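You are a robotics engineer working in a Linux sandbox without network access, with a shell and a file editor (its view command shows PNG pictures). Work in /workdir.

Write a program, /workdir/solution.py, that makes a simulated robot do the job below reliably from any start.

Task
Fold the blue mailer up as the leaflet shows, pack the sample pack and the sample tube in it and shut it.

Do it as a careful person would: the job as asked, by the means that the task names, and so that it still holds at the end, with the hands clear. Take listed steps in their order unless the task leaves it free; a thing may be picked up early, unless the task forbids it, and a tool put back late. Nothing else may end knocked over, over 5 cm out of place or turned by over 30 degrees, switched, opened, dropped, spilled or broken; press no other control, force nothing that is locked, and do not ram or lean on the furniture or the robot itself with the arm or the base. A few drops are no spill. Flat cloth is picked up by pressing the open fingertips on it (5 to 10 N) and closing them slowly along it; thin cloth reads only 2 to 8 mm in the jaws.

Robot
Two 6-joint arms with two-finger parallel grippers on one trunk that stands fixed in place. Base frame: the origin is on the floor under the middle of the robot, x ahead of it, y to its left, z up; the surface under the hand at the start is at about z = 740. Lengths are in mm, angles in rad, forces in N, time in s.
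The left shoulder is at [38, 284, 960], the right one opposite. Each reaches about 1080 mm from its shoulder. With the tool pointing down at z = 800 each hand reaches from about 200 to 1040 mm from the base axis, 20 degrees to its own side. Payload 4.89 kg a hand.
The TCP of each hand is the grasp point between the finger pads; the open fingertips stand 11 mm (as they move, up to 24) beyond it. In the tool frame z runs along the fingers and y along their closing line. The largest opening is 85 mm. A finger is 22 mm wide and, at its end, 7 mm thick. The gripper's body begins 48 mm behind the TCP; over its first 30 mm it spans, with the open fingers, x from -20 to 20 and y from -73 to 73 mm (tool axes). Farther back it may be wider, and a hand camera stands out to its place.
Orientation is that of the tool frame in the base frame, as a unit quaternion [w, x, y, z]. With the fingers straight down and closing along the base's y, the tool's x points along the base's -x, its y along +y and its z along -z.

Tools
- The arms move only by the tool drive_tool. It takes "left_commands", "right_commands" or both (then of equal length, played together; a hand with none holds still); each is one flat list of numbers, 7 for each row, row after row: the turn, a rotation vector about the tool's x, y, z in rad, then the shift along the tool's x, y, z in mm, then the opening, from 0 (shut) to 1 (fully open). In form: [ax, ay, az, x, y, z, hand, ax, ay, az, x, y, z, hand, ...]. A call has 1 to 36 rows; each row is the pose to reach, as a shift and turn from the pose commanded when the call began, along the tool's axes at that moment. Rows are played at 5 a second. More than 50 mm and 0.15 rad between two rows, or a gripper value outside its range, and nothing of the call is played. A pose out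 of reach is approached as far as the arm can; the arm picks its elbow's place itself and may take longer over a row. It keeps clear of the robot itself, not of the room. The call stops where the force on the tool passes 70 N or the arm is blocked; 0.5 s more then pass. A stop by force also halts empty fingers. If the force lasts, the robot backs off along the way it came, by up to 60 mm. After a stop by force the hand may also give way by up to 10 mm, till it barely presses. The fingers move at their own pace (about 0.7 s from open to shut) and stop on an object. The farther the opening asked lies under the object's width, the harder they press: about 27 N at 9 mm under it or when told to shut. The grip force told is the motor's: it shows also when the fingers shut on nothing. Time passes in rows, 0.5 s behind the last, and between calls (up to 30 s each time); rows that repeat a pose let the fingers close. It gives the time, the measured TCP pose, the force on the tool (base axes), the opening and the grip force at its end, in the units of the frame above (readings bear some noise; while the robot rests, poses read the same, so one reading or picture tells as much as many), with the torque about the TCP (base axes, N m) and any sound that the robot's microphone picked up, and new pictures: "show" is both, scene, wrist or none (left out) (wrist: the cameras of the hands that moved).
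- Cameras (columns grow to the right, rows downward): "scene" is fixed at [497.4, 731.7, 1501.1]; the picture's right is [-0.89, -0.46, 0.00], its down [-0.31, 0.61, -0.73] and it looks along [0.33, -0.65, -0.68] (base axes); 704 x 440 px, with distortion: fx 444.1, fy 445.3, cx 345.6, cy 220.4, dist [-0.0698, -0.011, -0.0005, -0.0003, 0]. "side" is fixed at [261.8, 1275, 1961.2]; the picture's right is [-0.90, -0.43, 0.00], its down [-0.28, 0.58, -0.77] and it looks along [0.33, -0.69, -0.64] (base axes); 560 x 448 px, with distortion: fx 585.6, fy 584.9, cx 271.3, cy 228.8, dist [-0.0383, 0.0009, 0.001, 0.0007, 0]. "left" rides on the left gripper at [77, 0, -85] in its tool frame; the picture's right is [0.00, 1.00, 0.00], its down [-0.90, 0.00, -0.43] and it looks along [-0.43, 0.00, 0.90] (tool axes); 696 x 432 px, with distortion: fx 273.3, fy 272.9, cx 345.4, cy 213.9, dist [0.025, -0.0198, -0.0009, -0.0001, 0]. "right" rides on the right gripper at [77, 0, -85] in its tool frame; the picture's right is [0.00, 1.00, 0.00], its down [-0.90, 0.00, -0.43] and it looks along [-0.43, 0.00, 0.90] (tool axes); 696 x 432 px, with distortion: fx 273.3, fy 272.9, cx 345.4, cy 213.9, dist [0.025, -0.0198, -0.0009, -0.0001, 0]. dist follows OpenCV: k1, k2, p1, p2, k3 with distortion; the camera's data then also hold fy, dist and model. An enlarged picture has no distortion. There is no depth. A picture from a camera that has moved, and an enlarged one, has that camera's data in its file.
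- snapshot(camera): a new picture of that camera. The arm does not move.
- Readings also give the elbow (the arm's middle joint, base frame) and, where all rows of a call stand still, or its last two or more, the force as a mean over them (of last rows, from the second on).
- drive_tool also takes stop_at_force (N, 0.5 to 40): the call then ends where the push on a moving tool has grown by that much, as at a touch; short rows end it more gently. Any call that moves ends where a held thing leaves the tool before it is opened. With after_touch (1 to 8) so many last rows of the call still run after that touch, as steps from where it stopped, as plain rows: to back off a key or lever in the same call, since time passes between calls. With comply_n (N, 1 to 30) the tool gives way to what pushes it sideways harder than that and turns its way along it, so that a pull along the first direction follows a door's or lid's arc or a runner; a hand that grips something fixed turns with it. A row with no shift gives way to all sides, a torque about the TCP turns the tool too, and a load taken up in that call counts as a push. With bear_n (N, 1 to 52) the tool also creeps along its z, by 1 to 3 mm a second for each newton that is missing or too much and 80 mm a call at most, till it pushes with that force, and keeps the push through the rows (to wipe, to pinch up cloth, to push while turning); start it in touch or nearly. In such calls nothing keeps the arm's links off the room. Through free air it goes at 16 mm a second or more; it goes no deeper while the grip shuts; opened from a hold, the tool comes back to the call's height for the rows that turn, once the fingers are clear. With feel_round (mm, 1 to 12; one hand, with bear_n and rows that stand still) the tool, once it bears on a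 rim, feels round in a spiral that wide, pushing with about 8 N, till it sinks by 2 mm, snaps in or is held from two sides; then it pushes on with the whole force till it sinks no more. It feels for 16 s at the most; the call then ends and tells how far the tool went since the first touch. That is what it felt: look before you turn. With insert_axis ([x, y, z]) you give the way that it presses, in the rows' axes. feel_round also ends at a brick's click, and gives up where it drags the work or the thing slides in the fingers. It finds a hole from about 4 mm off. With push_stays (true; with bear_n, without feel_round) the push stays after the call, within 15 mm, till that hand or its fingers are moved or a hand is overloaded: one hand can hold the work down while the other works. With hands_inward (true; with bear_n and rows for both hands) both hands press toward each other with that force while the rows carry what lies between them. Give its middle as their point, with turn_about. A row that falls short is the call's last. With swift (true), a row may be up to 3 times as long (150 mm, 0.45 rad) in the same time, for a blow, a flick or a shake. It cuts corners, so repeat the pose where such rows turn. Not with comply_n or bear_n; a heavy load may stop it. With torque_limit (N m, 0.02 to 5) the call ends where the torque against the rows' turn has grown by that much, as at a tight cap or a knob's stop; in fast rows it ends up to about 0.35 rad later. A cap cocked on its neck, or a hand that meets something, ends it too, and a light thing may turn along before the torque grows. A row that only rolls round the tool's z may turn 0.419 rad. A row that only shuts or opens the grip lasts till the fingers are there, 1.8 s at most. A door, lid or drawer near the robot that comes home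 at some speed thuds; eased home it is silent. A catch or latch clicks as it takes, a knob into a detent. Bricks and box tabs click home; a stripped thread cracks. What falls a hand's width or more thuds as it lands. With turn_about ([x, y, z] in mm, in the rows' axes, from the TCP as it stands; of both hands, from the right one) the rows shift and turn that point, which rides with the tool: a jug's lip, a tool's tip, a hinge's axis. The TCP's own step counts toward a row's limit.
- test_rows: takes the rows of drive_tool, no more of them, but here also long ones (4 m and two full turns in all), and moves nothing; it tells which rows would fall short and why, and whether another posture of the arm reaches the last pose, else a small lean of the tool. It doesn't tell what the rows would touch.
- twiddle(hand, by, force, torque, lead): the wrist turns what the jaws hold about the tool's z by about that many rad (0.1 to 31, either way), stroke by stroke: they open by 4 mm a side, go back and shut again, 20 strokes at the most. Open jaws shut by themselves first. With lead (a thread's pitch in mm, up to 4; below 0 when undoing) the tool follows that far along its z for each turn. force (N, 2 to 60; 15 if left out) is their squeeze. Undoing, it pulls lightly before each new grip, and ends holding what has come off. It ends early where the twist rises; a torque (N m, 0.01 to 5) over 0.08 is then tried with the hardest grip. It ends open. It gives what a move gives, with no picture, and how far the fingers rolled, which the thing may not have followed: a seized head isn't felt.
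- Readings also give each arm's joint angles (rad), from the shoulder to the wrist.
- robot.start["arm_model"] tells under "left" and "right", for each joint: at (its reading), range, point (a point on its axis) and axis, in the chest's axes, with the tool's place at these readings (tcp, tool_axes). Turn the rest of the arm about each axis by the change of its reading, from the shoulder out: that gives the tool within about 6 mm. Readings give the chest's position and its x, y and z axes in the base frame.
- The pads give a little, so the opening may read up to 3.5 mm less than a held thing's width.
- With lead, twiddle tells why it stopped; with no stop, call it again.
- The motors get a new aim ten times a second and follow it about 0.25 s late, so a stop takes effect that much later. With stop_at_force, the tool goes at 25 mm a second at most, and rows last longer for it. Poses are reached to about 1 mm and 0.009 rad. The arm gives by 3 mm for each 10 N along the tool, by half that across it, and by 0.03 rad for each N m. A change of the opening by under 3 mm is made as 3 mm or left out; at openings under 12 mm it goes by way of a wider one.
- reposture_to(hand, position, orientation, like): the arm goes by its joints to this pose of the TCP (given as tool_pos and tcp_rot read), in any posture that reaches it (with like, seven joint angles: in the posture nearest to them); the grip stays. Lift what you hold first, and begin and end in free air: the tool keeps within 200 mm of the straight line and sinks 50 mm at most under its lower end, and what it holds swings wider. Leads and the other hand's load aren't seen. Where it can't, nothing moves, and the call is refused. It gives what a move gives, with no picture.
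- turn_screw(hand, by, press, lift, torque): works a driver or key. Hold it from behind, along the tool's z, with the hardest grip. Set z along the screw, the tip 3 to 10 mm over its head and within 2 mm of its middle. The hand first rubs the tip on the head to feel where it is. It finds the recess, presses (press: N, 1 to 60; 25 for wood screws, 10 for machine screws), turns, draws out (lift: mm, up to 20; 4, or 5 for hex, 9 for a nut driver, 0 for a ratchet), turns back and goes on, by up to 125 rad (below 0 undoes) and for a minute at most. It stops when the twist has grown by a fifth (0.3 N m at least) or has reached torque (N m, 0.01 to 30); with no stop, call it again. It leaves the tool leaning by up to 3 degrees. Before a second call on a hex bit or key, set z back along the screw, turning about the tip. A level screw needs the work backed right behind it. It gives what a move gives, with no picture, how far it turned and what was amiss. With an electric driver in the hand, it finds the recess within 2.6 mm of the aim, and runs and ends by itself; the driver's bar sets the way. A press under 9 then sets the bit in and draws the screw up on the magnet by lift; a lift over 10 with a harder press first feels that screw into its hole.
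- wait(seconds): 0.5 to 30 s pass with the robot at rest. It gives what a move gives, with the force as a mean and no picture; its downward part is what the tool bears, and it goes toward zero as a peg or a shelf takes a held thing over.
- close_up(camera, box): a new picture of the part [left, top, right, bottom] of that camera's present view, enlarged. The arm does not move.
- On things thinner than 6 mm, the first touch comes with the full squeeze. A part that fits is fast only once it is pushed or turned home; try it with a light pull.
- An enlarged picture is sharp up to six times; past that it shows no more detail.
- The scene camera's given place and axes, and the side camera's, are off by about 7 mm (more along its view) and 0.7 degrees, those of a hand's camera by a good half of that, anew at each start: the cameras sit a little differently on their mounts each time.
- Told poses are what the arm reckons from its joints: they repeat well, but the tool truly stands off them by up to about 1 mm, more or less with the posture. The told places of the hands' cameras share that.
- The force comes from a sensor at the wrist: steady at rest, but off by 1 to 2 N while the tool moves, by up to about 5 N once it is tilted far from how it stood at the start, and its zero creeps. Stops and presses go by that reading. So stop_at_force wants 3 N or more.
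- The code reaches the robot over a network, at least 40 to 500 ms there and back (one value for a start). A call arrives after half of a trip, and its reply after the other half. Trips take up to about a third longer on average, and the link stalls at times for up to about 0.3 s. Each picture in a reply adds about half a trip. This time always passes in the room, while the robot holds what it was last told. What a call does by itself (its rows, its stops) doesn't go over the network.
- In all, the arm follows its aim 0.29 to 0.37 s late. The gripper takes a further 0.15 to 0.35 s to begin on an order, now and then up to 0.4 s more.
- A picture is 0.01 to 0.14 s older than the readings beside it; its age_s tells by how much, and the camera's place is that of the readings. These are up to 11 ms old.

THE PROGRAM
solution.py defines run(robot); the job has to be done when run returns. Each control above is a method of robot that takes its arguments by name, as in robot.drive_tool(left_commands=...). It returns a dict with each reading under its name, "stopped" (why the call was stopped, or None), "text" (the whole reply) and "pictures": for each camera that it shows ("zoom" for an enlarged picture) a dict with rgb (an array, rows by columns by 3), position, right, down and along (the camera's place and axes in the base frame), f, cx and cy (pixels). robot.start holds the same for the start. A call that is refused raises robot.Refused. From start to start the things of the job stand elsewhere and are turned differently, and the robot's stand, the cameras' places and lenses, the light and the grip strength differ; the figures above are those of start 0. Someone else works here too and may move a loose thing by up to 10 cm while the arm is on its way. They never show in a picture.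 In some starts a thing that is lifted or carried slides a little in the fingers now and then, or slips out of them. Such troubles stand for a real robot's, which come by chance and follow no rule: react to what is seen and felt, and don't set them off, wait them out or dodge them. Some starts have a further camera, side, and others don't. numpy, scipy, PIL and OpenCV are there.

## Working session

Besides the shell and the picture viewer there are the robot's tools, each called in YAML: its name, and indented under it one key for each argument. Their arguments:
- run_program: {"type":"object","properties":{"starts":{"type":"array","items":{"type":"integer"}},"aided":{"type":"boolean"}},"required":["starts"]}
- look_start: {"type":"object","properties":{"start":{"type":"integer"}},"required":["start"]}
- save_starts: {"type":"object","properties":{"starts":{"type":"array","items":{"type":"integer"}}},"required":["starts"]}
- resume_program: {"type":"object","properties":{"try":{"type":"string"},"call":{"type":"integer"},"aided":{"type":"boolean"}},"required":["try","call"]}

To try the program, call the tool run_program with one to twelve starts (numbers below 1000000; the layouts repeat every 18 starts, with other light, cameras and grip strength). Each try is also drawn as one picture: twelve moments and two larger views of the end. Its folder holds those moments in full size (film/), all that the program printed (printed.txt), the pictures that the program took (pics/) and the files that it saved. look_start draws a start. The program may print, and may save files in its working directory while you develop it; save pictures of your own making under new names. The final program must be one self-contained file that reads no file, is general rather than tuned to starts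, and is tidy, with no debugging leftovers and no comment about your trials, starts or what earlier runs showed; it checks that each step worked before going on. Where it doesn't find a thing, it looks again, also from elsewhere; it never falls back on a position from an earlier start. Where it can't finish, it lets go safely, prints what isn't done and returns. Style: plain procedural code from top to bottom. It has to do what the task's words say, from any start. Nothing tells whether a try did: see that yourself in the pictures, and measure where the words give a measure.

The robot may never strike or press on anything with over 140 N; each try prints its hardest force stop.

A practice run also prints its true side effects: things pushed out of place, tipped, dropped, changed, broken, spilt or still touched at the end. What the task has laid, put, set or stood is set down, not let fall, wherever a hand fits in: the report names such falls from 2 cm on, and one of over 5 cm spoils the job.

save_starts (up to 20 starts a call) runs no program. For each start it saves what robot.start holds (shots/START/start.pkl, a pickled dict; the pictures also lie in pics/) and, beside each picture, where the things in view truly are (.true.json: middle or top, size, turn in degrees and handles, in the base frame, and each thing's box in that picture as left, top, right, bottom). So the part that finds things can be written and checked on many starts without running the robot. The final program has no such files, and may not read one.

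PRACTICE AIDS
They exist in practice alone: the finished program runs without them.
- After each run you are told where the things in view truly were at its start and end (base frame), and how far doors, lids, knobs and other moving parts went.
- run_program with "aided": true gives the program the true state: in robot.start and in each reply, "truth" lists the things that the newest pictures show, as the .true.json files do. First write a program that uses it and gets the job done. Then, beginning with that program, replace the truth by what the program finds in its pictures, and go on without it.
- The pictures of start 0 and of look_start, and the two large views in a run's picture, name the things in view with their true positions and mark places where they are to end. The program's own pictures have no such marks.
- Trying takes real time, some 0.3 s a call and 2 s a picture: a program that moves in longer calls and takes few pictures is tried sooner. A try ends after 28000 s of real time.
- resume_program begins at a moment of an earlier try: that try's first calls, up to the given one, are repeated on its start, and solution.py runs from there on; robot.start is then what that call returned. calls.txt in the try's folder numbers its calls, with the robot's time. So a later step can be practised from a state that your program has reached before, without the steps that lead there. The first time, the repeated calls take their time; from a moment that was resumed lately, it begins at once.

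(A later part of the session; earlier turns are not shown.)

run_program:
  starts: [17]
  aided: true

```text
start 17: the program ran to its end; ended at 3 s after 5 calls; force stops 0; side effects: none; picture: runs/002_start17/film.png
truly, at the start (base frame, mm): blue mailer middle [713.0, -33.0, 741.0], turned -95.0 degrees; sample pack middle [739.0, 266.0, 749.0], turned -25.0 degrees; blue mailer inside top [717.0, -33.0, 743.0], turned -95.0 degrees; sample tube middle [945.0, -298.0, 748.0], turned -164.0 degrees; blue mailer right inner wall middle [695.0, -236.0, 741.0], turned to 0.0 degrees (shut 90.0, open 0.0); blue mailer right wall top middle [698.0, -202.0, 741.0], turned to 0.0 degrees (shut 90.0, open 0.0); blue mailer right outer wall middle [701.0, -167.0, 741.0], turned to 0.0 degrees (shut 90.0, open 0.0); blue mailer left inner wall middle [732.0, 171.0, 741.0], turned to 0.0 degrees (shut 90.0, open 0.0); blue mailer right back ear middle [793.0, -168.0, 741.0], turned to 0.0 degrees (shut 90.0, open 0.0); blue mailer left front ear middle [633.0, 103.0, 741.0], turned to -0.0 degrees (shut 90.0, open 0.0); blue mailer left wall top middle [729.0, 137.0, 741.0], turned to 0.0 degrees (shut 90.0, open 0.0); blue mailer right front ear middle [610.0, -151.0, 741.0], turned to -0.0 degrees (shut 90.0, open 0.0); blue mailer left outer wall middle [725.0, 102.0, 741.0], turned to 0.0 degrees (shut 90.0, open 0.0); blue mailer right lid wing middle [887.0, -164.0, 741.0], turned to 0.0 degrees (shut 90.0, open 0.0); blue mailer left back ear middle [816.0, 86.0, 741.0], turned to 0.0 degrees (shut 90.0, open 0.0); blue mailer back wall middle [806.0, -41.0, 741.0], turned to -0.0 degrees (shut 90.0, open 0.0)
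truly, at the end (base frame, mm): blue mailer middle [713.0, -33.0, 741.0], turned -95.0 degrees; sample pack middle [739.0, 266.0, 749.0], turned -25.0 degrees; blue mailer inside top [717.0, -33.0, 743.0], turned -95.0 degrees; sample tube middle [945.0, -298.0, 748.0], turned -164.0 degrees; blue mailer right inner wall middle [695.0, -236.0, 741.0], turned to 0.0 degrees (shut 90.0, open 0.0); blue mailer right wall top middle [698.0, -202.0, 741.0], turned to 0.0 degrees (shut 90.0, open 0.0); blue mailer right outer wall middle [701.0, -167.0, 741.0], turned to 0.0 degrees (shut 90.0, open 0.0); blue mailer left inner wall middle [732.0, 171.0, 741.0], turned to 0.0 degrees (shut 90.0, open 0.0); blue mailer right back ear middle [793.0, -168.0, 741.0], turned to 0.0 degrees (shut 90.0, open 0.0); blue mailer left front ear middle [633.0, 103.0, 741.0], turned to -0.0 degrees (shut 90.0, open 0.0); blue mailer left wall top middle [729.0, 137.0, 741.0], turned to 0.0 degrees (shut 90.0, open 0.0); blue mailer right front ear middle [610.0, -151.0, 741.0], turned to -0.0 degrees (shut 90.0, open 0.0); blue mailer left outer wall middle [725.0, 102.0, 741.0], turned to 0.0 degrees (shut 90.0, open 0.0); blue mailer right lid wing middle [887.0, -164.0, 741.0], turned to 0.0 degrees (shut 90.0, open 0.0); blue mailer left back ear middle [816.0, 86.0, 741.0], turned to 0.0 degrees (shut 90.0, open 0.0); blue mailer back wall middle [806.0, -41.0, 741.0], turned to -0.0 degrees (shut 90.0, open 0.0)
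truly, parts that move: blue mailer right inner wall turns from 90 (shut) to 0 (open) degrees: 0 at the start, 0 to 0 on the way, 0 at the end; blue mailer right wall top turns from 90 (shut) to 0 (open) degrees: 0 at the start, 0 to 0 on the way, 0 at the end; blue mailer right outer wall turns from 90 (shut) to 0 (open) degrees: 0 at the start, 0 to 0 on the way, 0 at the end; blue mailer left inner wall turns from 90 (shut) to 0 (open) degrees: 0 at the start, 0 to 0 on the way, 0 at the end; blue mailer right back ear turns from 90 (shut) to 0 (open) degrees: 0 at the start, 0 to 0 on the way, 0 at the end; blue mailer left front ear turns from 90 (shut) to 0 (open) degrees: -0 at the start, -0 to -0 on the way, -0 at the end; blue mailer left wall top turns from 90 (shut) to 0 (open) degrees: 0 at the start, 0 to 0 on the way, 0 at the end; blue mailer right front ear turns from 90 (shut) to 0 (open) degrees: -0 at the start, -0 to -0 on the way, -0 at the end
 [-1.0, 0.09, 0.0], "pivot": [698.0, -198.0, 741.0], "now": 0.0, "shut_open": [90.0, 0.0]}, {"name": "blue mailer right outer wall", "centre": [701.0, -167.0, 741.0], "moves": "turns", "axis": [-1.0, 0.09, 0.0], "pivot": [704.0, -136.0, 741.0], "now": 0.0, "shut_open": [90.0, 0.0]}, {"name": "blue mailer left inner wall", "centre": [732.0, 171.0, 741.0], "handles": [[734.0, 194.0, 741.0]], "moves": "turns", "axis": [1.0, -0.09, 0.0], "pivot": [729.0, 140.0, 741.0], "now": 0.0, "shut_open": [90.0, 0.0]}, {"name": "blue mailer right back ear", "centre": [793.0, -168.0, 741.0], "handles": [[787.0, -189.0, 741.0]], "moves": "turns", "axis": [-1.0, 0.09, 0.0], "pivot": [798.0, -141.0, 741.0], "now": 0.0, "shut_open": [90.0, 0.0]}, {"name": "blue mailer left front ear", "centre": [633.0, 103.0, 741.0], "handles": [[639.0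, 124.0, 741.0]], "moves": "turns", "axis": [1.0, -0.09, 0.0], "pivot": [629.0, 75.0, 741.0], "now": -0.0, "shut_open": [90.0, 0.0]}, {"name": "blue mailer left wall top", "centre": [729.0, 137.0, 741.0], "moves": "turns", "axis": [1.0, -0.09, 0.0], "pivot": [728.0, 133.0, 741.0], "now": 0.0, "shut_open": [90.0, 0.0]}, {"name": "blue mailer right front ear", "centre": [610.0, -151.0, 741.0], "handles": [[612.0, -173.0, 741.0]], "moves": "turns", "axis": [-1.0, 0.09, 0.0], "pivot": [611.0, -124.0, 741.0], "now": -0.0, "shut_open": [90.0, 0.0]}, {"name": "blue mailer left outer wall", "centre": [725.0, 102.0, 741.0], "moves": "turns", "axis": [1.0, -0.09, 0.0], "pivot": [723.0, 70.0, 741.0], "now": 0.0, "shut_open": [90.0, 0.0]}, {"name": "blue mailer right lid wing", "centre": [887.0, -164.0, 741.0], "handles": [[898.0, -188.0, 741.0]], "moves": "turns", "axis": [-1.0, 0.09, 0.0], "pivot": [887.0, -141.0, 741.0], "now": 0.0, "shut_open": [90.0, 0.0]}, {"name": "blue mailer left back ear", "centre": [816.0, 86.0, 741.0], "handles": [[814.0, 108.0, 741.0]], "moves": "turns", "axis": [1.0, -0.09, 0.0], "pivot": [816.0, 58.0, 741.0], "now": 0.0, "shut_open": [90.0, 0.0]}, {"name": "blue mailer back wall", "centre": [806.0, -41.0, 741.0], "moves": "turns", "axis": [-0.09, -1.0, 0.0], "pivot": [774.0, -38.0, 741.0], "now": -0.0, "shut_open": [90.0, 0.0]}]
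3.64 times; it has an f, cx and cy of its own
{'position': array([ 586. ,  700.9, 1346.6]), 'right': array([-0.963 , -0.2695,  0.    ]), 'down': array([-0.1528,  0.546 , -0.8237]), 'along': array([ 0.222 , -0.7933, -0.567 ]), 'f': 1786.7, 'cx': 887.3, 'cy': 332.5, 'age_s': 0.043, 'rgb': (442, 704, 3)}
```

```bash
cd /workdir; ls -R runs/002_start17; cat runs/002_start17/calls.txt; cat runs/002_start17/printed.txt | head -c 9000
```

```text
runs/002_start17:
calls.txt
film
film.png
pics
printed.txt
solution.py

runs/002_start17/film:
00_0s.png
01_0s.png
02_0s.png
03_0s.png
04_0s.png
05_0s.png
06_3s.png
07_3s.png
08_3s.png
09_3s.png
10_3s.png
11_3s.png

runs/002_start17/pics:
000_left.json
000_left.png
000_right.json
000_right.png
000_scene.json
000_scene.png
000_side.json
000_side.png
001_zoom.json
001_zoom.png
002_zoom.json
002_zoom.png
003_zoom.json
003_zoom.png
004_zoom.json
004_zoom.png
005_zoom.json
005_zoom.png
1 0.2 s close_up
2 0.8 s close_up
3 1.4 s close_up
4 2.0 s close_up
5 2.6 s close_up
[{"name": "blue mailer", "centre": [713.0, -33.0, 741.0], "size": [206.0, 123.0, 3.0], "yaw": -95.0, "tilt": 0, "foot_top_z": [740.0, 743.0]}, {"name": "sample pack", "centre": [739.0, 266.0, 749.0], "size": [85.0, 52.0, 19.0], "yaw": -25.0, "tilt": 0, "foot_top_z": [740.0, 759.0]}, {"name": "blue mailer inside", "top": [717.0, -33.0, 743.0], "size": [162.0, 96.0], "yaw": -95.0}, {"name": "sample tube", "centre": [945.0, -298.0, 748.0], "size": [136.0, 26.0, 17.0], "yaw": -164.0, "tilt": 0, "foot_top_z": [740.0, 757.0]}, {"name": "blue mailer right inner wall", "centre": [695.0, -236.0, 741.0], "handles": [[693.0, -259.0, 741.0]], "moves": "turns", "axis": [-1.0, 0.09, 0.0], "pivot": [698.0, -205.0, 741.0], "now": 0.0, "shut_open": [90.0, 0.0]}, {"name": "blue mailer right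 wall top", "centre": [698.0, -202.0, 741.0], "moves": "turns", "axis": [-1.0, 0.09, 0.0], "pivot": [698.0, -198.0, 741.0], "now": 0.0, "shut_open": [90.0, 0.0]}, {"name": "blue mailer right outer wall", "centre": [701.0, -167.0, 741.0], "moves": "turns", "axis": [-1.0, 0.09, 0.0], "pivot": [704.0, -136.0, 741.0], "now": 0.0, "shut_open": [90.0, 0.0]}, {"name": "blue mailer left inner wall", "centre": [732.0, 171.0, 741.0], "handles": [[734.0, 194.0, 741.0]], "moves": "turns", "axis": [1.0, -0.09, 0.0], "pivot": [729.0, 140.0, 741.0], "now": 0.0, "shut_open": [90.0, 0.0]}, {"name": "blue mailer right back ear", "centre": [793.0, -168.0, 741.0], "handles": [[787.0, -189.0, 741.0]], "moves": "turns", "axis": [-1.0, 0.09, 0.0], "pivot": [798.0, -141.0, 741.0], "now": 0.0, "shut_open": [90.0, 0.0]}, {"name": "blue mailer left front ear", "centre": [633.0, 103.0, 741.0], "handles": [[639.0, 124.0, 741.0]], "moves": "turns", "axis": [1.0, -0.09, 0.0], "pivot": [629.0, 75.0, 741.0], "now": -0.0, "shut_open": [90.0, 0.0]}, {"name": "blue mailer left wall top", "centre": [729.0, 137.0, 741.0], "moves": "turns", "axis": [1.0, -0.09, 0.0], "pivot": [728.0, 133.0, 741.0], "now": 0.0, "shut_open": [90.0, 0.0]}, {"name": "blue mailer right front ear", "centre": [610.0, -151.0, 741.0], "handles": [[612.0, -173.0, 741.0]], "moves": "turns", "axis": [-1.0, 0.09, 0.0], "pivot": [611.0, -124.0, 741.0], "now": -0.0, "shut_open": [90.0, 0.0]}, {"name": "blue mailer left outer wall", "centre": [725.0, 102.0, 741.0], "moves": "turns", "axis": [1.0, -0.09, 0.0], "pivot": [723.0, 70.0, 741.0], "now": 0.0, "shut_open": [90.0, 0.0]}, {"name": "blue mailer right lid wing", "centre": [887.0, -164.0, 741.0], "handles": [[898.0, -188.0, 741.0]], "moves": "turns", "axis": [-1.0, 0.09, 0.0], "pivot": [887.0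, -141.0, 741.0], "now": 0.0, "shut_open": [90.0, 0.0]}, {"name": "blue mailer left back ear", "centre": [816.0, 86.0, 741.0], "handles": [[814.0, 108.0, 741.0]], "moves": "turns", "axis": [1.0, -0.09, 0.0], "pivot": [816.0, 58.0, 741.0], "now": 0.0, "shut_open": [90.0, 0.0]}, {"name": "blue mailer back wall", "centre": [806.0, -41.0, 741.0], "moves": "turns", "axis": [-0.09, -1.0, 0.0], "pivot": [774.0, -38.0, 741.0], "now": -0.0, "shut_open": [90.0, 0.0]}]
3.64 times; it has an f, cx and cy of its own
{'position': array([ 586. ,  700.9, 1346.6]), 'right': array([-0.963 , -0.2695,  0.    ]), 'down': array([-0.1528,  0.546 , -0.8237]), 'along': array([ 0.222 , -0.7933, -0.567 ]), 'f': 1786.7, 'cx': 887.3, 'cy': 332.5, 'age_s': 0.043, 'rgb': (442, 704, 3)}
```

View /workdir/runs/002_start17/pics/001_zoom.png

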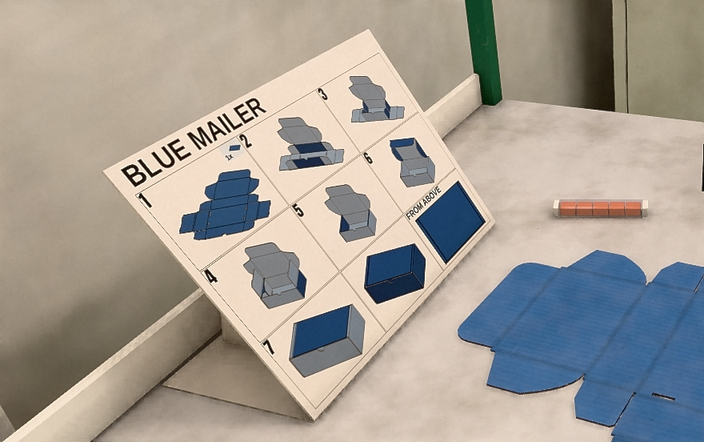

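View /workdir/runs/002_start17/pics/002_zoom.png

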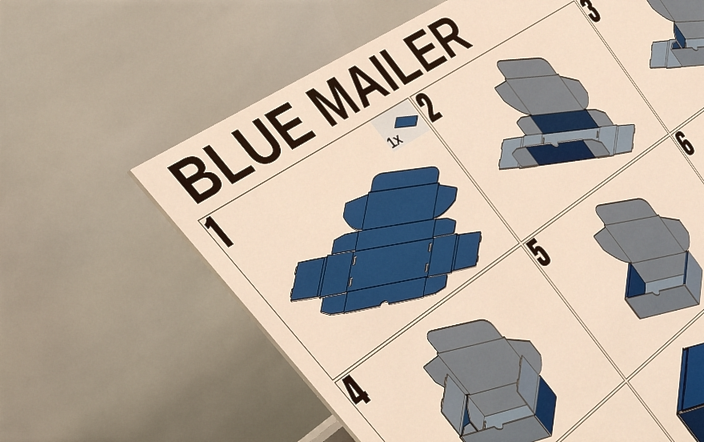

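View /workdir/runs/002_start17/pics/003_zoom.png

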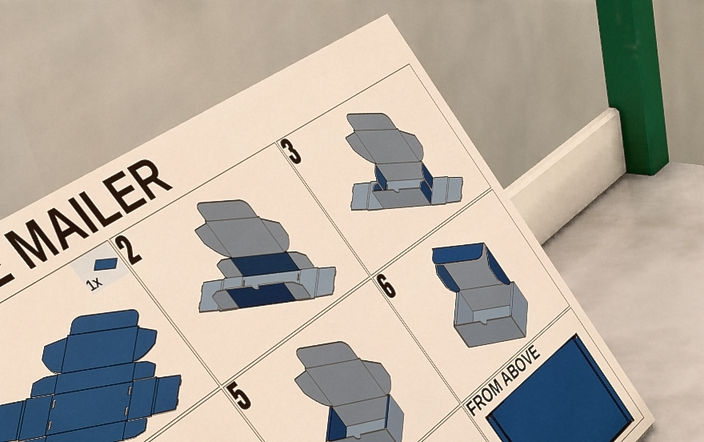

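View /workdir/runs/002_start17/pics/004_zoom.png

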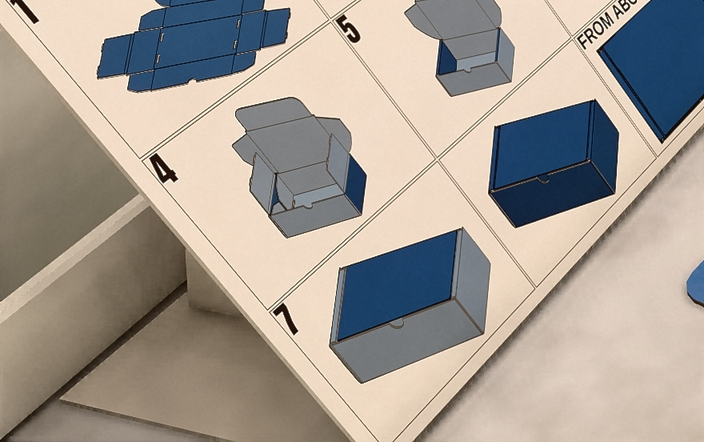

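```bash
cd /workdir; python3 -c "import mujoco" ; python3 -c "import numba"; python3 -c "import matplotlib"; which gcc g++ cc; pip list 2>/dev/null | head -50
cat > lib.py <<'E'
import numpy as np, json, pickle
from scipy.spatial.transform import Rotation as Rot
S = {}
def quat_R(q): return Rot.from_quat([q[1],q[2],q[3],q[0]]).as_matrix()
def R_quat(R):
    q=Rot.from_matrix(R).as_quat(); return [float(q[3]),float(q[0]),float(q[1]),float(q[2])]
def unit(v):
    v=np.asarray(v,float); return v/np.linalg.norm(v)
def rot(axis,deg): return Rot.from_rotvec(unit(axis)*np.radians(deg)).as_matrix()
def frame(z,x):
    z=unit(z); x=np.asarray(x,float); x=unit(x-z*(x@z)); return np.column_stack([x,np.cross(z,x),z])
def tip_len(w):
    return 11+np.sqrt(57.5**2-(37-(85.4-w)/2)**2)-44
def init(robot):
    S['robot']=robot; S['last']=robot.start; S['n']=0
    for h in ('left','right'):
        sync(h); S[h+'_w']=min(85.,robot.start[h+'_opening'])
        if S[h+'_w']<2: S[h+'_w']=0.
def sync(h):
    r=S['last']; S[h]=(np.array(r[h+'_tool_pos'],float),quat_R(r[h+'_tcp_rot']))
def pose(h): return (S[h][0].copy(),S[h][1].copy(),S[h+'_w'])
def nrows(a,b,step,turn):
    d=np.linalg.norm(b[0]-a[0]); t=Rot.from_matrix(a[1].T@b[1]).magnitude()
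    return max(1,int(np.ceil(max(d/step,t/turn)-1e-6)))
def between(a,b,f):
    return (a[0]+(b[0]-a[0])*f, a[1]@Rot.from_rotvec(Rot.from_matrix(a[1].T@b[1]).as_rotvec()*f).as_matrix(), b[2])
def go(left=None,right=None,step=40.,turn=0.14,show='none',**kw):
    paths={h:(p if isinstance(p,list) else [p]) for h,p in (('left',left),('right',right)) if p is not None}
    n=max(len(p) for p in paths.values())
    for h in paths: paths[h]=[pose(h)]+paths[h]+[paths[h][-1]]*(n-len(paths[h]))
    rows={h:[] for h in paths}
    for i in range(n):
        k=max(nrows(p[i],p[i+1],step,turn) for p in paths.values())
        for h,p in paths.items(): rows[h]+=[between(p[i],p[i+1],(j+1)/k) for j in range(k)]
    total=len(next(iter(rows.values())))
    for a in range(0,total,36):
        args={}
        for h in rows:
            p0,R0=S[h]; flat=[]
            for p,R,w in rows[h][a:a+36]:
                flat+=list(Rot.from_matrix(R0.T@R).as_rotvec())+list(R0.T@(p-p0))+[min(1,max(0,w/85))]
            args[h+'_commands']=[float(v) for v in flat]
        r=S['robot'].drive_tool(show=show if a+36>=total else 'none',**args,**kw); S['last']=r; S['n']+=1
        for h in rows:
            p,R,w=rows[h][a:a+36][-1]; S[h]=(p,R); S[h+'_w']=w
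            if r['stopped'] or 'bear_n' in kw: sync(h)
        if r['stopped']:
            print('  STOP',r['stopped']); break
    return r
def report(tag=''):
    r=S['last']; s=f"[{S['n']}] t={r['time_s']} {tag}"
    for h in ('left','right'):
        if h+'_tool_pos' in r:
            e=np.array(r[h+'_tool_pos'])-S[h][0]
            s+=f" | {h[0]} p={r[h+'_tool_pos']} e={np.round(e,1).tolist()} F={r[h+'_wrist_force']} w={r[h+'_opening']}"
    print(s)
def save(name,obj): pickle.dump(obj,open(name,'wb'))
E
cat > solution.py <<'E'
import sys, os
sys.path.insert(0,'/workdir')
from lib import *
def run(robot):
    print(os.getcwd(), os.listdir('.'))
    init(robot)
    # camera straight down: tool tilted
    R=frame([-0.43,0,-0.90],[-1,0,0])
    def cam_at(c,R): return (np.array(c)-R@[77,0,-85],R,85)
    r=go(left=cam_at([760,60,1130],R),right=(np.array([560,-420,1050.]),S['right'][1],0),show='both'); report(); print(r['text'])
    r=go(left=cam_at([880,60,1130],R),show='wrist'); report()
    r=go(left=cam_at([780,94,1000],R),show='wrist'); report()
    for b in ([170,0,350,120],[340,0,520,120],[170,100,350,220],[340,100,520,220],[60,40,240,160],[460,40,640,160]):
        r=robot.close_up(camera='left',box=b); print(len(r['truth']),[t['name'] for t in r['truth']])
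    r=go(left=cam_at([980,94,1050],R),show='wrist'); report(); print(r['truth'])
    for b in ([200,0,500,200],[200,100,500,300]):
        r=robot.close_up(camera='left',box=b); print(len(r['truth']),[t['name'] for t in r['truth']])
E
```

```text
Traceback (most recent call last):
  File "<string>", line 1, in <module>
    import numba
ModuleNotFoundError: No module named 'numba'
Traceback (most recent call last):
  File "<string>", line 1, in <module>
    import matplotlib
ModuleNotFoundError: No module named 'matplotlib'
which: no gcc in (/usr/local/sbin:/usr/local/bin:/usr/sbin:/usr/bin:/sbin:/bin)
which: no g++ in (/usr/local/sbin:/usr/local/bin:/usr/sbin:/usr/bin:/sbin:/bin)
which: no cc in (/usr/local/sbin:/usr/local/bin:/usr/sbin:/usr/bin:/sbin:/bin)
```

run_program:
  starts: [16]
  aided: true

```text
start 16: the program ran to its end; ended at 10 s after 12 calls; force stops 0; side effects: none; picture: runs/003_start16/film.png
truly, at the start (base frame, mm): blue mailer middle [704.0, 94.0, 741.0], turned -87.0 degrees; sample pack middle [906.0, 374.0, 749.0], turned 177.0 degrees; blue mailer inside top [708.0, 94.0, 743.0], turned -87.0 degrees; sample tube middle [719.0, -324.0, 748.0], turned -150.0 degrees; blue mailer left inner wall middle [691.0, 298.0, 741.0], turned to 0.0 degrees (shut 90.0, open 0.0); blue mailer left wall top middle [694.0, 263.0, 741.0], turned to 0.0 degrees (shut 90.0, open 0.0); blue mailer left outer wall middle [696.0, 229.0, 741.0], turned to 0.0 degrees (shut 90.0, open 0.0); blue mailer right inner wall middle [716.0, -110.0, 741.0], turned to 0.0 degrees (shut 90.0, open 0.0); blue mailer right front ear middle [620.0, -39.0, 741.0], turned to -0.0 degrees (shut 90.0, open 0.0); blue mailer left front ear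 middle [605.0, 215.0, 741.0], turned to -0.0 degrees (shut 90.0, open 0.0); blue mailer right wall top middle [714.0, -76.0, 741.0], turned to 0.0 degrees (shut 90.0, open 0.0); blue mailer left back ear middle [788.0, 227.0, 741.0], turned to 0.0 degrees (shut 90.0, open 0.0); blue mailer right outer wall middle [712.0, -41.0, 741.0], turned to 0.0 degrees (shut 90.0, open 0.0); blue mailer left lid wing middle [882.0, 220.0, 741.0], turned to 0.0 degrees (shut 90.0, open 0.0); blue mailer right back ear middle [803.0, -28.0, 741.0], turned to 0.0 degrees (shut 90.0, open 0.0); blue mailer front wall middle [611.0, 88.0, 741.0], turned to 0.0 degrees (shut 90.0, open 0.0)
truly, at the end (base frame, mm): blue mailer middle [704.0, 94.0, 741.0], turned -87.0 degrees; sample pack middle [906.0, 374.0, 749.0], turned 177.0 degrees; blue mailer inside top [708.0, 94.0, 743.0], turned -87.0 degrees; sample tube middle [719.0, -324.0, 748.0], turned -150.0 degrees; blue mailer back wall middle [797.0, 99.0, 741.0], turned to -0.0 degrees (shut 90.0, open 0.0); blue mailer lid middle [888.0, 105.0, 741.0], turned to -0.0 degrees (shut 90.0, open 0.0); blue mailer left back ear middle [788.0, 227.0, 741.0], turned to 0.0 degrees (shut 90.0, open 0.0); blue mailer left lid wing middle [882.0, 220.0, 741.0], turned to 0.0 degrees (shut 90.0, open 0.0); blue mailer left outer wall middle [696.0, 229.0, 741.0], turned to 0.0 degrees (shut 90.0, open 0.0); blue mailer tuck flap middle [976.0, 110.0, 741.0], turned to -0.0 degrees (shut 90.0, open 0.0); blue mailer left wall top middle [694.0, 263.0, 741.0], turned to 0.0 degrees (shut 90.0, open 0.0); blue mailer right lid wing middle [896.0, -10.0, 741.0], turned to 0.0 degrees (shut 90.0, open 0.0); blue mailer right back ear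 middle [803.0, -28.0, 741.0], turned to 0.0 degrees (shut 90.0, open 0.0); blue mailer left inner wall middle [691.0, 298.0, 741.0], turned to 0.0 degrees (shut 90.0, open 0.0); blue mailer right outer wall middle [712.0, -41.0, 741.0], turned to 0.0 degrees (shut 90.0, open 0.0); blue mailer front wall middle [611.0, 88.0, 741.0], turned to 0.0 degrees (shut 90.0, open 0.0)
truly, parts that move: blue mailer left inner wall turns from 90 (shut) to 0 (open) degrees: 0 at the start, 0 to 0 on the way, 0 at the end; blue mailer left wall top turns from 90 (shut) to 0 (open) degrees: 0 at the start, 0 to 0 on the way, 0 at the end; blue mailer left outer wall turns from 90 (shut) to 0 (open) degrees: 0 at the start, 0 to 0 on the way, 0 at the end; blue mailer right inner wall turns from 90 (shut) to 0 (open) degrees: 0 at the start, 0 to 0 on the way, 0 at the end; blue mailer right front ear turns from 90 (shut) to 0 (open) degrees: -0 at the start, -0 to -0 on the way, -0 at the end; blue mailer left front ear turns from 90 (shut) to 0 (open) degrees: -0 at the start, -0 to -0 on the way, -0 at the end; blue mailer right wall top turns from 90 (shut) to 0 (open) degrees: 0 at the start, 0 to 0 on the way, 0 at the end; blue mailer left back ear turns from 90 (shut) to 0 (open) degrees: 0 at the start, 0 to 0 on the way, 0 at the end
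, 741.0], 'now': 0.0, 'shut_open': [90.0, 0.0]}, {'name': 'blue mailer left outer wall', 'centre': [696.0, 229.0, 741.0], 'moves': 'turns', 'axis': [1.0, 0.06, 0.0], 'pivot': [698.0, 197.0, 741.0], 'now': 0.0, 'shut_open': [90.0, 0.0]}, {'name': 'blue mailer tuck flap', 'centre': [976.0, 110.0, 741.0], 'handles': [[996.0, 112.0, 741.0]], 'moves': 'turns', 'axis': [0.06, -1.0, 0.0], 'pivot': [948.0, 109.0, 741.0], 'now': -0.0, 'shut_open': [90.0, 0.0]}, {'name': 'blue mailer left wall top', 'centre': [694.0, 263.0, 741.0], 'moves': 'turns', 'axis': [1.0, 0.06, 0.0], 'pivot': [694.0, 260.0, 741.0], 'now': 0.0, 'shut_open': [90.0, 0.0]}, {'name': 'blue mailer right lid wing', 'centre': [896.0, -10.0, 741.0], 'handles': [[910.0, -32.0, 741.0]], 'moves': 'turns', 'axis': [-1.0, -0.06, 0.0], 'pivot': [892.0, 13.0, 741.0], 'now': 0.0, 'shut_open': [90.0, 0.0]}, {'name': 'blue mailer right back ear', 'centre': [803.0, -28.0, 741.0], 'handles': [[801.0, -50.0, 741.0]], 'moves': 'turns', 'axis': [-1.0, -0.06, 0.0], 'pivot': [804.0, 0.0, 741.0], 'now': 0.0, 'shut_open': [90.0, 0.0]}, {'name': 'blue mailer left inner wall', 'centre': [691.0, 298.0, 741.0], 'handles': [[690.0, 321.0, 741.0]], 'moves': 'turns', 'axis': [1.0, 0.06, 0.0], 'pivot': [693.0, 267.0, 741.0], 'now': 0.0, 'shut_open': [90.0, 0.0]}, {'name': 'blue mailer right outer wall', 'centre': [712.0, -41.0, 741.0], 'moves': 'turns', 'axis': [-1.0, -0.06, 0.0], 'pivot': [710.0, -9.0, 741.0], 'now': 0.0, 'shut_open': [90.0, 0.0]}, {'name': 'blue mailer front wall', 'centre': [611.0, 88.0, 741.0], 'moves': 'turns', 'axis': [-0.06, 1.0, 0.0], 'pivot': [643.0, 90.0, 741.0], 'now': 0.0, 'shut_open': [90.0, 0.0]}]
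16 ['blue mailer', 'sample pack', 'blue mailer inside', 'sample tube', 'blue mailer back wall', 'blue mailer lid', 'blue mailer left back ear', 'blue mailer left lid wing', 'blue mailer left outer wall', 'blue mailer tuck flap', 'blue mailer left wall top', 'blue mailer right lid wing', 'blue mailer right back ear', 'blue mailer left inner wall', 'blue mailer right outer wall', 'blue mailer front wall']
16 ['blue mailer', 'sample pack', 'blue mailer inside', 'sample tube', 'blue mailer back wall', 'blue mailer lid', 'blue mailer left back ear', 'blue mailer left lid wing', 'blue mailer left outer wall', 'blue mailer tuck flap', 'blue mailer left wall top', 'blue mailer right lid wing', 'blue mailer right back ear', 'blue mailer left inner wall', 'blue mailer right outer wall', 'blue mailer front wall']
```

```bash
cd /workdir; python3 -c "import mujoco; print(mujoco.__version__)"; head -c 2600 runs/003_start16/printed.txt; ls runs/003_start16/pics; cat runs/003_start16/calls.txt
```

```text
3.10.0
/workdir/runs/003_start16 ['.link', 'solution.py', 'printed.txt', 'pics']
[1] t=2.5  | l p=[772.2, 111.5, 1015.7] e=[-20.6, 51.5, -4.4] F=[-1.0, 0.7, 0.2] w=85.2 | r p=[565.7, -392.8, 1046.4] e=[5.7, 27.2, -3.6] F=[1.0, 0.3, 0.4] w=0.0
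time_s: 2.5
left_tool_pos: [772.2, 111.5, 1015.7]
left_tcp_rot: [-0.182, 0.0, 0.983, 0.002]
left_wrist_force: [-1.0, 0.7, 0.2]
left_moment: [-0.11, -0.13, 0.02]
left_opening: 85.2
left_grasp_force: 0.0
left_joint angles: [0.213, 1.145, 0.0, 0.059, 0.843, 1.497, 0.199]
left_elbow: [437.0, 331.9, 1135.9]
left hand out of reach, approached as far as the arm can: row 8 (row 8: joint 3 at its end (1 is at the shoulder); short by 18.0 mm and 0.035 rad)
right_tool_pos: [565.7, -392.8, 1046.4]
right_tcp_rot: [0.002, 0.0, 1.0, 0.001]
right_wrist_force: [1.0, 0.3, 0.4]
right_moment: [-0.04, 0.14, -0.01]
right_opening: 0.0
right_grasp_force: 19.4
right_joint angles: [-0.215, 0.017, 0.0, 1.803, 1.822, 1.567, -0.215]
right_elbow: [69.0, -414.9, 1384.9]
left joints allow a turn about the tool's z of: [3.142, -2.793]
right joints allow a turn about the tool's z of: [3.142, -2.793]
chest position: [-0.2, -0.0, 960.1]
chest axes: [[1.0, -0.0002, 0.0001], [0.0002, 1.0, -0.0001], [-0.0001, 0.0001, 1.0]]
[2] t=3.8  | l p=[773.1, 112.2, 1015.6] e=[-139.7, 52.2, -4.5] F=[-1.1, 0.0, -0.1] w=85.2 | r p=[565.8, -393.2, 1046.1] e=[5.8, 26.8, -3.9] F=[1.1, 0.3, 0.2] w=0.0
[3] t=5.8  | l p=[683.7, 145.0, 878.6] e=[-129.1, 51.0, -11.5] F=[-0.6, -0.1, 0.1] w=85.2 | r p=[565.7, -393.1, 1046.2] e=[5.7, 26.9, -3.8] F=[0.1, 0.5, 0.0] w=0.0
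16 ['blue mailer', 'sample pack', 'blue mailer inside', 'sample tube', 'blue mailer left outer wall', 'blue mailer front wall', 'blue mailer left front ear', 'blue mailer left wall top', 'blue mailer back wall', 'blue mailer left back ear', 'blue mailer left inner wall', 'blue mailer right outer wall', 'blue mailer right front ear', 'blue mailer lid', 'blue mailer right back ear', 'blue mailer left lid wing']
16 ['blue mailer', 'sample pack', 'blue mailer inside', 'sample tube', 'blue mailer left outer wall', 'blue mailer front wall', 'blue mailer left front ear', 'blue mailer left wall top', 'blue mailer back wall', 'blue mailer left back ear', 'blue mailer left inner wall', 'blue mailer right outer wall', 'blue mailer right front ear', 'blue mailer lid', 'blue mailer right back ear', 'blue mailer left lid wing']
16 ['blue mailer', 'sample pack', 'blue mailer inside', 'sample tube', 'blue mailer left outer wall', 'blue mailer front wall', 'blue mailer left front ear', 'blue mailer left wall top', 'blue mailer back wall'000_left.json
000_left.png
000_right.json
000_right.png
000_scene.json
000_scene.png
000_side.json
000_side.png
001_left.json
001_left.png
001_right.json
001_right.png
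001_scene.json
001_scene.png
002_left.json
002_left.png
003_left.json
003_left.png
004_zoom.json
004_zoom.png
005_zoom.json
005_zoom.png
006_zoom.json
006_zoom.png
007_zoom.json
007_zoom.png
008_zoom.json
008_zoom.png
009_zoom.json
009_zoom.png
010_left.json
010_left.png
012_zoom.json
012_zoom.png
013_zoom.json
013_zoom.png
1 2.5 s drive_tool
2 3.8 s drive_tool
3 5.8 s drive_tool
4 6.0 s close_up
5 6.2 s close_up
6 6.4 s close_up
7 6.6 s close_up
8 6.8 s close_up
9 7.1 s close_up
10 8.9 s drive_tool
11 9.2 s close_up
12 9.4 s close_up
```

View /workdir/runs/003_start16/film.png

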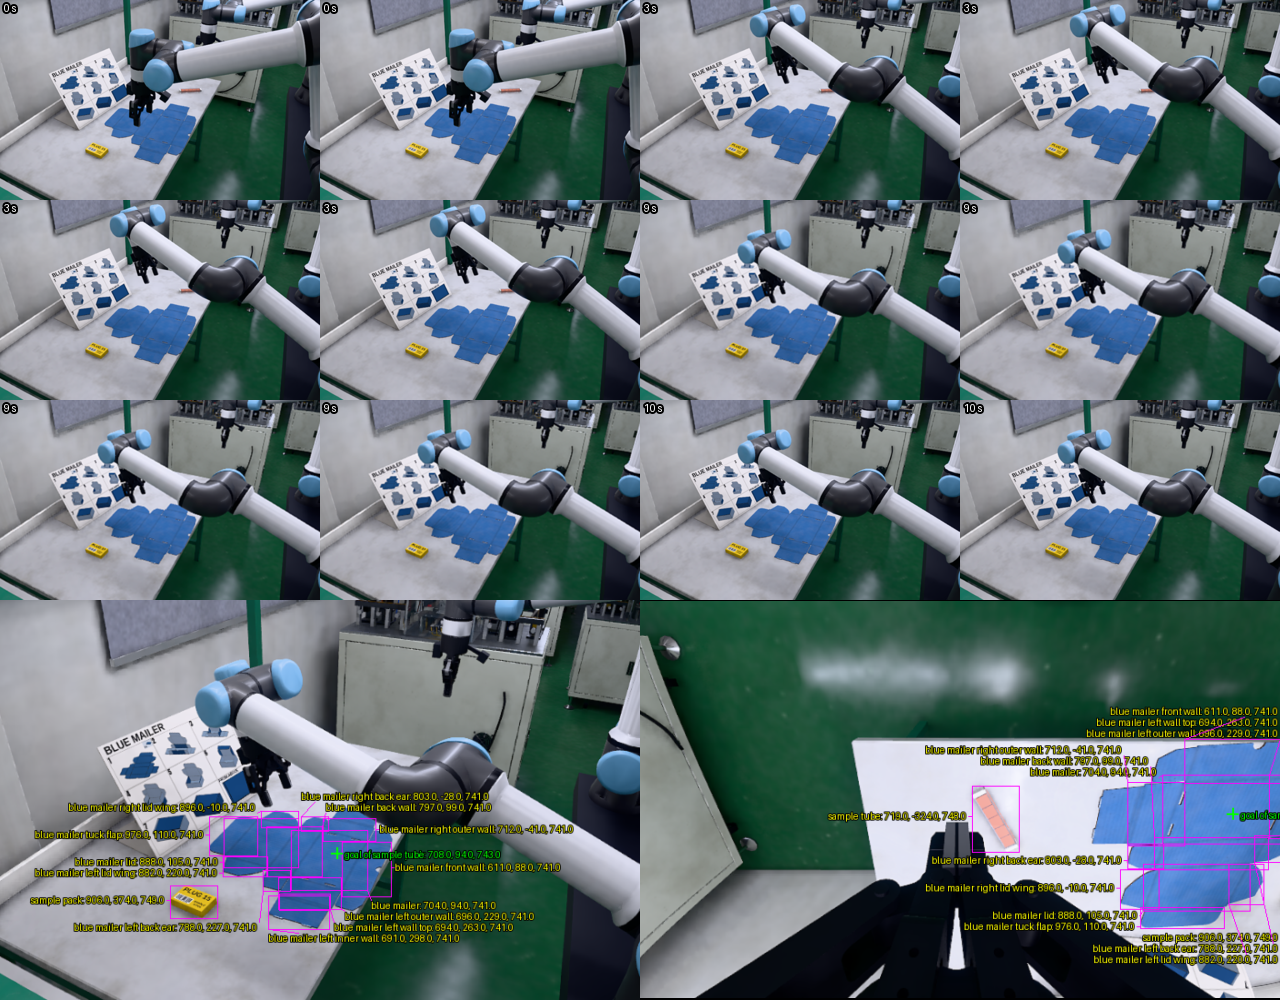

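```bash
cd /workdir; cat > vis.py <<'E'
import numpy as np, cv2, json
def loadpic(path):
    d=json.load(open(path[:-4]+'.json')); d['rgb']=cv2.imread(path)[:,:,::-1].copy()
    for k in ('position','right','down','along'): d[k]=np.array(d[k],float)
    return d
def project(cam,P):
    d=np.asarray(P,float)-cam['position']; z=np.maximum(d@cam['along'],1e-3)
    x=d@cam['right']/z; y=d@cam['down']/z
    if cam.get('dist') is not None:
        k1,k2,p1,p2,k3=cam['dist']; r2=np.minimum(x*x+y*y,2.5); s=1+k1*r2+k2*r2*r2+k3*r2**3
        x,y=x*s+2*p1*x*y+p2*(r2+2*x*x), y*s+p1*(r2+2*y*y)+2*p2*x*y
    return np.stack([cam['f']*x+cam['cx'],cam.get('fy',cam['f'])*y+cam['cy']],-1)
def ortho(cam,c,yaw,ur,vr,res=2,z=743):
    a=np.radians(yaw); U=np.array([np.cos(a),np.sin(a),0]); V=np.array([-np.sin(a),np.cos(a),0])
    u=np.arange(ur[0],ur[1],1/res); v=np.arange(vr[1],vr[0],-1/res)
    P=np.array([c[0],c[1],z])+u[None,:,None]*U+v[:,None,None]*V
    q=project(cam,P).astype(np.float32)
    return cv2.remap(cam['rgb'],q[...,0],q[...,1],cv2.INTER_CUBIC)
def sheet(paths,out,cols=2,w=None):
    ims=[cv2.imread(p) if isinstance(p,str) else p for p in paths]
    H,W=ims[0].shape[:2]
    if w: H=int(H*w/W); W=w
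    ims=[cv2.resize(i,(W,H),interpolation=cv2.INTER_AREA) for i in ims]
    while len(ims)%cols: ims.append(np.zeros_like(ims[0]))
    cv2.imwrite(out,np.vstack([np.hstack(ims[i:i+cols]) for i in range(0,len(ims),cols)]))
E
cat > tmp1.py <<'E'
import json, numpy as np, collections
acc=collections.defaultdict(list)
for s in range(18):
    th={}
    for c in ['scene','left','right','side']:
        for t in json.load(open(f'shots/{s}/pics/000_{c}.true.json'))['things']: th[t['name']]=t
    m=th['blue mailer']; c=np.array(m['centre'][:2])
    # refine yaw from pivots
    est=[]
    for a,b in (('left inner wall','right inner wall'),('left wall top','right wall top'),('left outer wall','right outer wall'),('left back ear','right back ear'),('left front ear','right front ear'),('left lid wing','right lid wing')):
        if 'blue mailer '+a in th and 'blue mailer '+b in th:
            d=np.array(th['blue mailer '+b]['pivot'][:2])-th['blue mailer '+a]['pivot'][:2]; est.append(d)
    if not est: continue
    U=np.sum(est,0); U/=np.linalg.norm(U); V=np.array([-U[1],U[0]])
    for n,t in th.items():
        if 'pivot' in t:
            f=lambda p:[(np.array(p[:2])-c)@U,(np.array(p[:2])-c)@V]
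            acc[n].append(f(t['pivot'])+f(t['centre'])+(f(t['handles'][0]) if 'handles' in t else [0,0]))
for n in sorted(acc): print(n,len(acc[n]),np.round(np.mean(acc[n],0),1))
E
python3 tmp1.py; python3 -c "
from vis import *
sheet(['runs/003_start16/pics/%s.png'%n for n in ('001_left','003_left','010_left','001_right','006_zoom','007_zoom')],'/tmp/a.png')"
```

```text
blue mailer back wall 12 [-0.  61.3  0.  93.1  0.   0. ]
blue mailer front wall 13 [  0.1 -61.4   0.  -92.8   0.    0. ]
blue mailer left back ear 13 [ -99.8   93.7 -127.5   91.7 -149.2   87.9]
blue mailer left front ear 14 [ -99.9  -93.8 -127.5  -91.8 -149.5  -87.9]
blue mailer left inner wall 14 [-1.732e+02 -0.000e+00 -2.042e+02 -0.000e+00 -2.275e+02 -2.000e-01]
blue mailer left lid wing 9 [ -92.   182.9 -115.2  185.3 -137.9  198.1]
blue mailer left outer wall 14 [-1.034e+02  0.000e+00 -1.351e+02 -1.000e-01  0.000e+00  0.000e+00]
blue mailer left wall top 14 [-1.664e+02  1.000e-01 -1.698e+02  1.000e-01  0.000e+00  0.000e+00]
blue mailer lid 2 [  0.  124.4  -0.  184.    0.    0. ]
blue mailer right back ear 9 [ 99.8  93.9 127.4  91.5 149.1  87.7]
blue mailer right front ear 14 [ 99.9 -93.8 127.4 -91.8 149.3 -87.9]
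blue mailer right inner wall 13 [1.729e+02 0.000e+00 2.041e+02 0.000e+00 2.275e+02 1.000e-01]
blue mailer right lid wing 6 [ 91.8 182.9 115.3 185.1 137.8 198.2]
blue mailer right outer wall 13 [ 1.032e+02 -1.000e-01  1.350e+02 -1.000e-01  0.000e+00  0.000e+00]
blue mailer right wall top 13 [166.3  -0.2 169.8  -0.    0.    0. ]
blue mailer tuck flap 2 [3.000e-01 2.440e+02 4.000e-01 2.720e+02 1.000e-01 2.924e+02]
```

View /tmp/a.png

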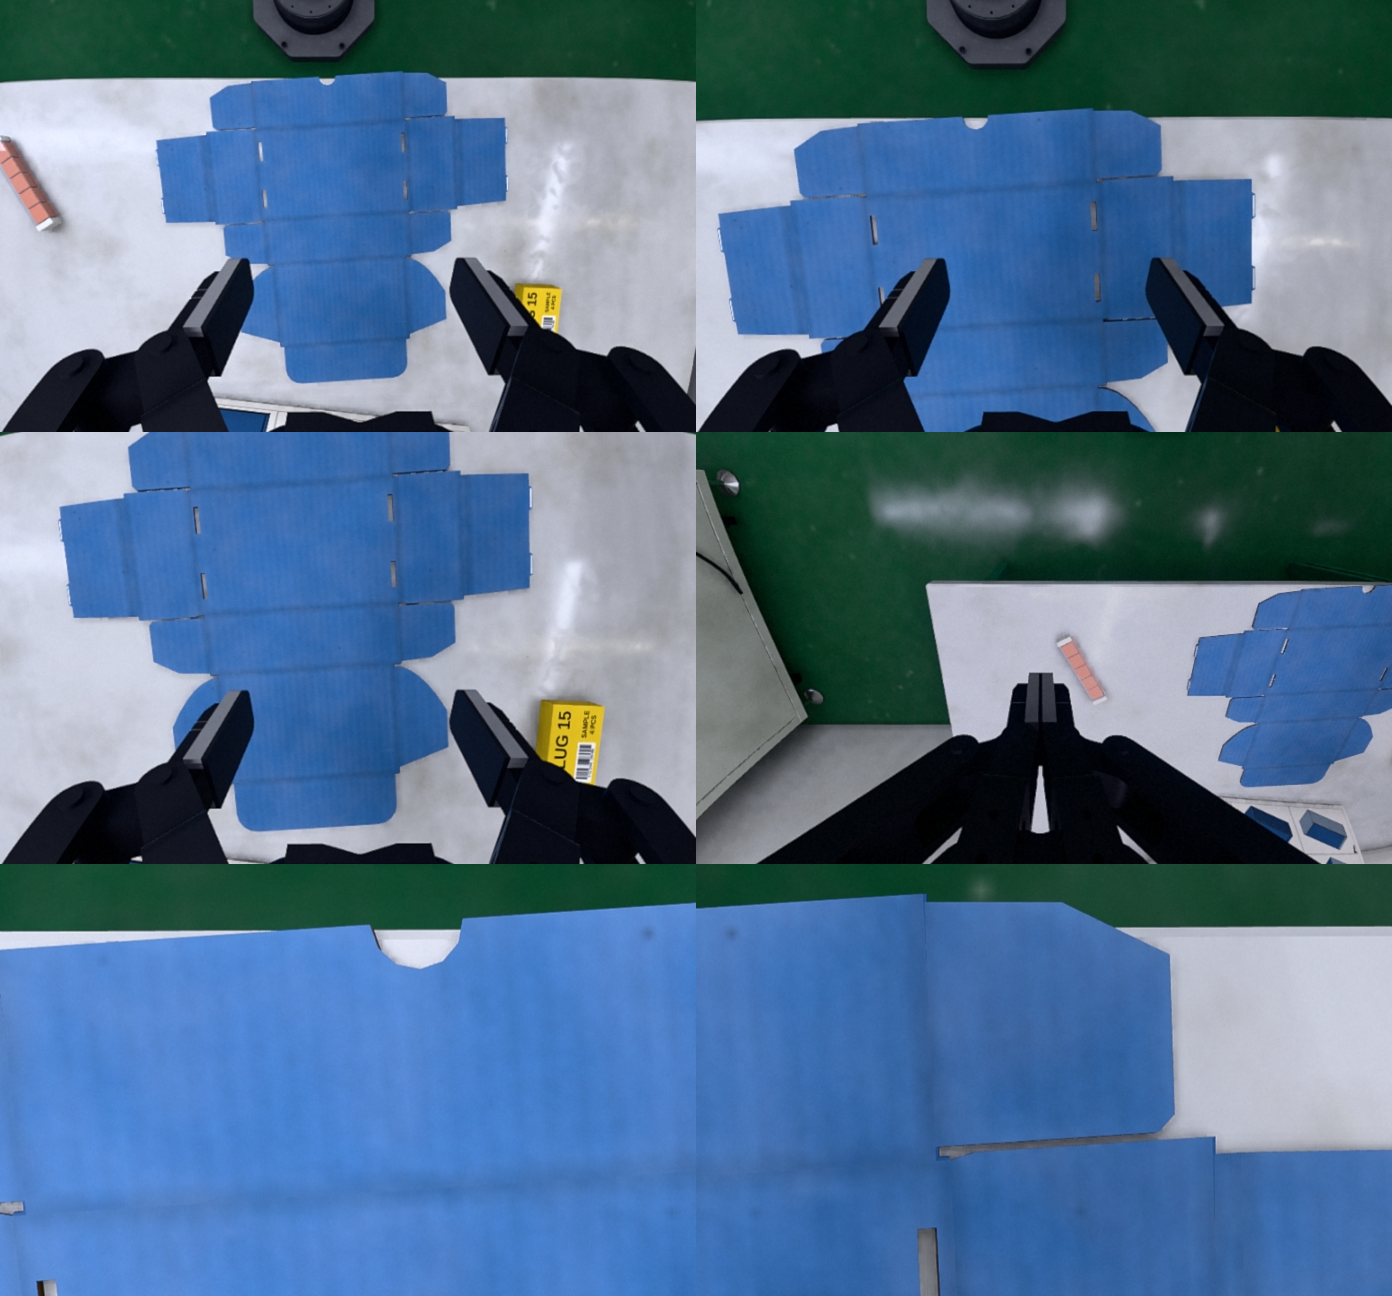

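```bash
cd /workdir; cat > tmp1.py <<'E'
from vis import *
cam=loadpic('runs/003_start16/pics/010_left.png')
im=ortho(cam,(704,94),-86.7,(-260,260),(-140,320),res=2.5)[:,:,::-1].copy()
cam=loadpic('runs/003_start16/pics/003_left.png')
im2=ortho(cam,(704,94),-86.7,(-260,260),(-140,320),res=2.5)[:,:,::-1].copy()
im[int((320+10)*2.5):]=im2[int((320+10)*2.5):]
for u in range(-260,260,20):
    x=int((u+260)*2.5); cv2.line(im,(x,0),(x,10),(0,0,255),1); cv2.putText(im,str(u),(x-12,22),0,0.35,(0,0,255),1)
    for v in range(-140,320,20): cv2.circle(im,(x,int((320-v)*2.5)),1,(0,255,255),-1)
for v in range(-140,320,20):
    y=int((320-v)*2.5); cv2.putText(im,str(v),(2,y+4),0,0.35,(0,0,255),1)
cv2.imwrite('/tmp/a.png',im)
E
python3 tmp1.py
```

```text
(no output)
```

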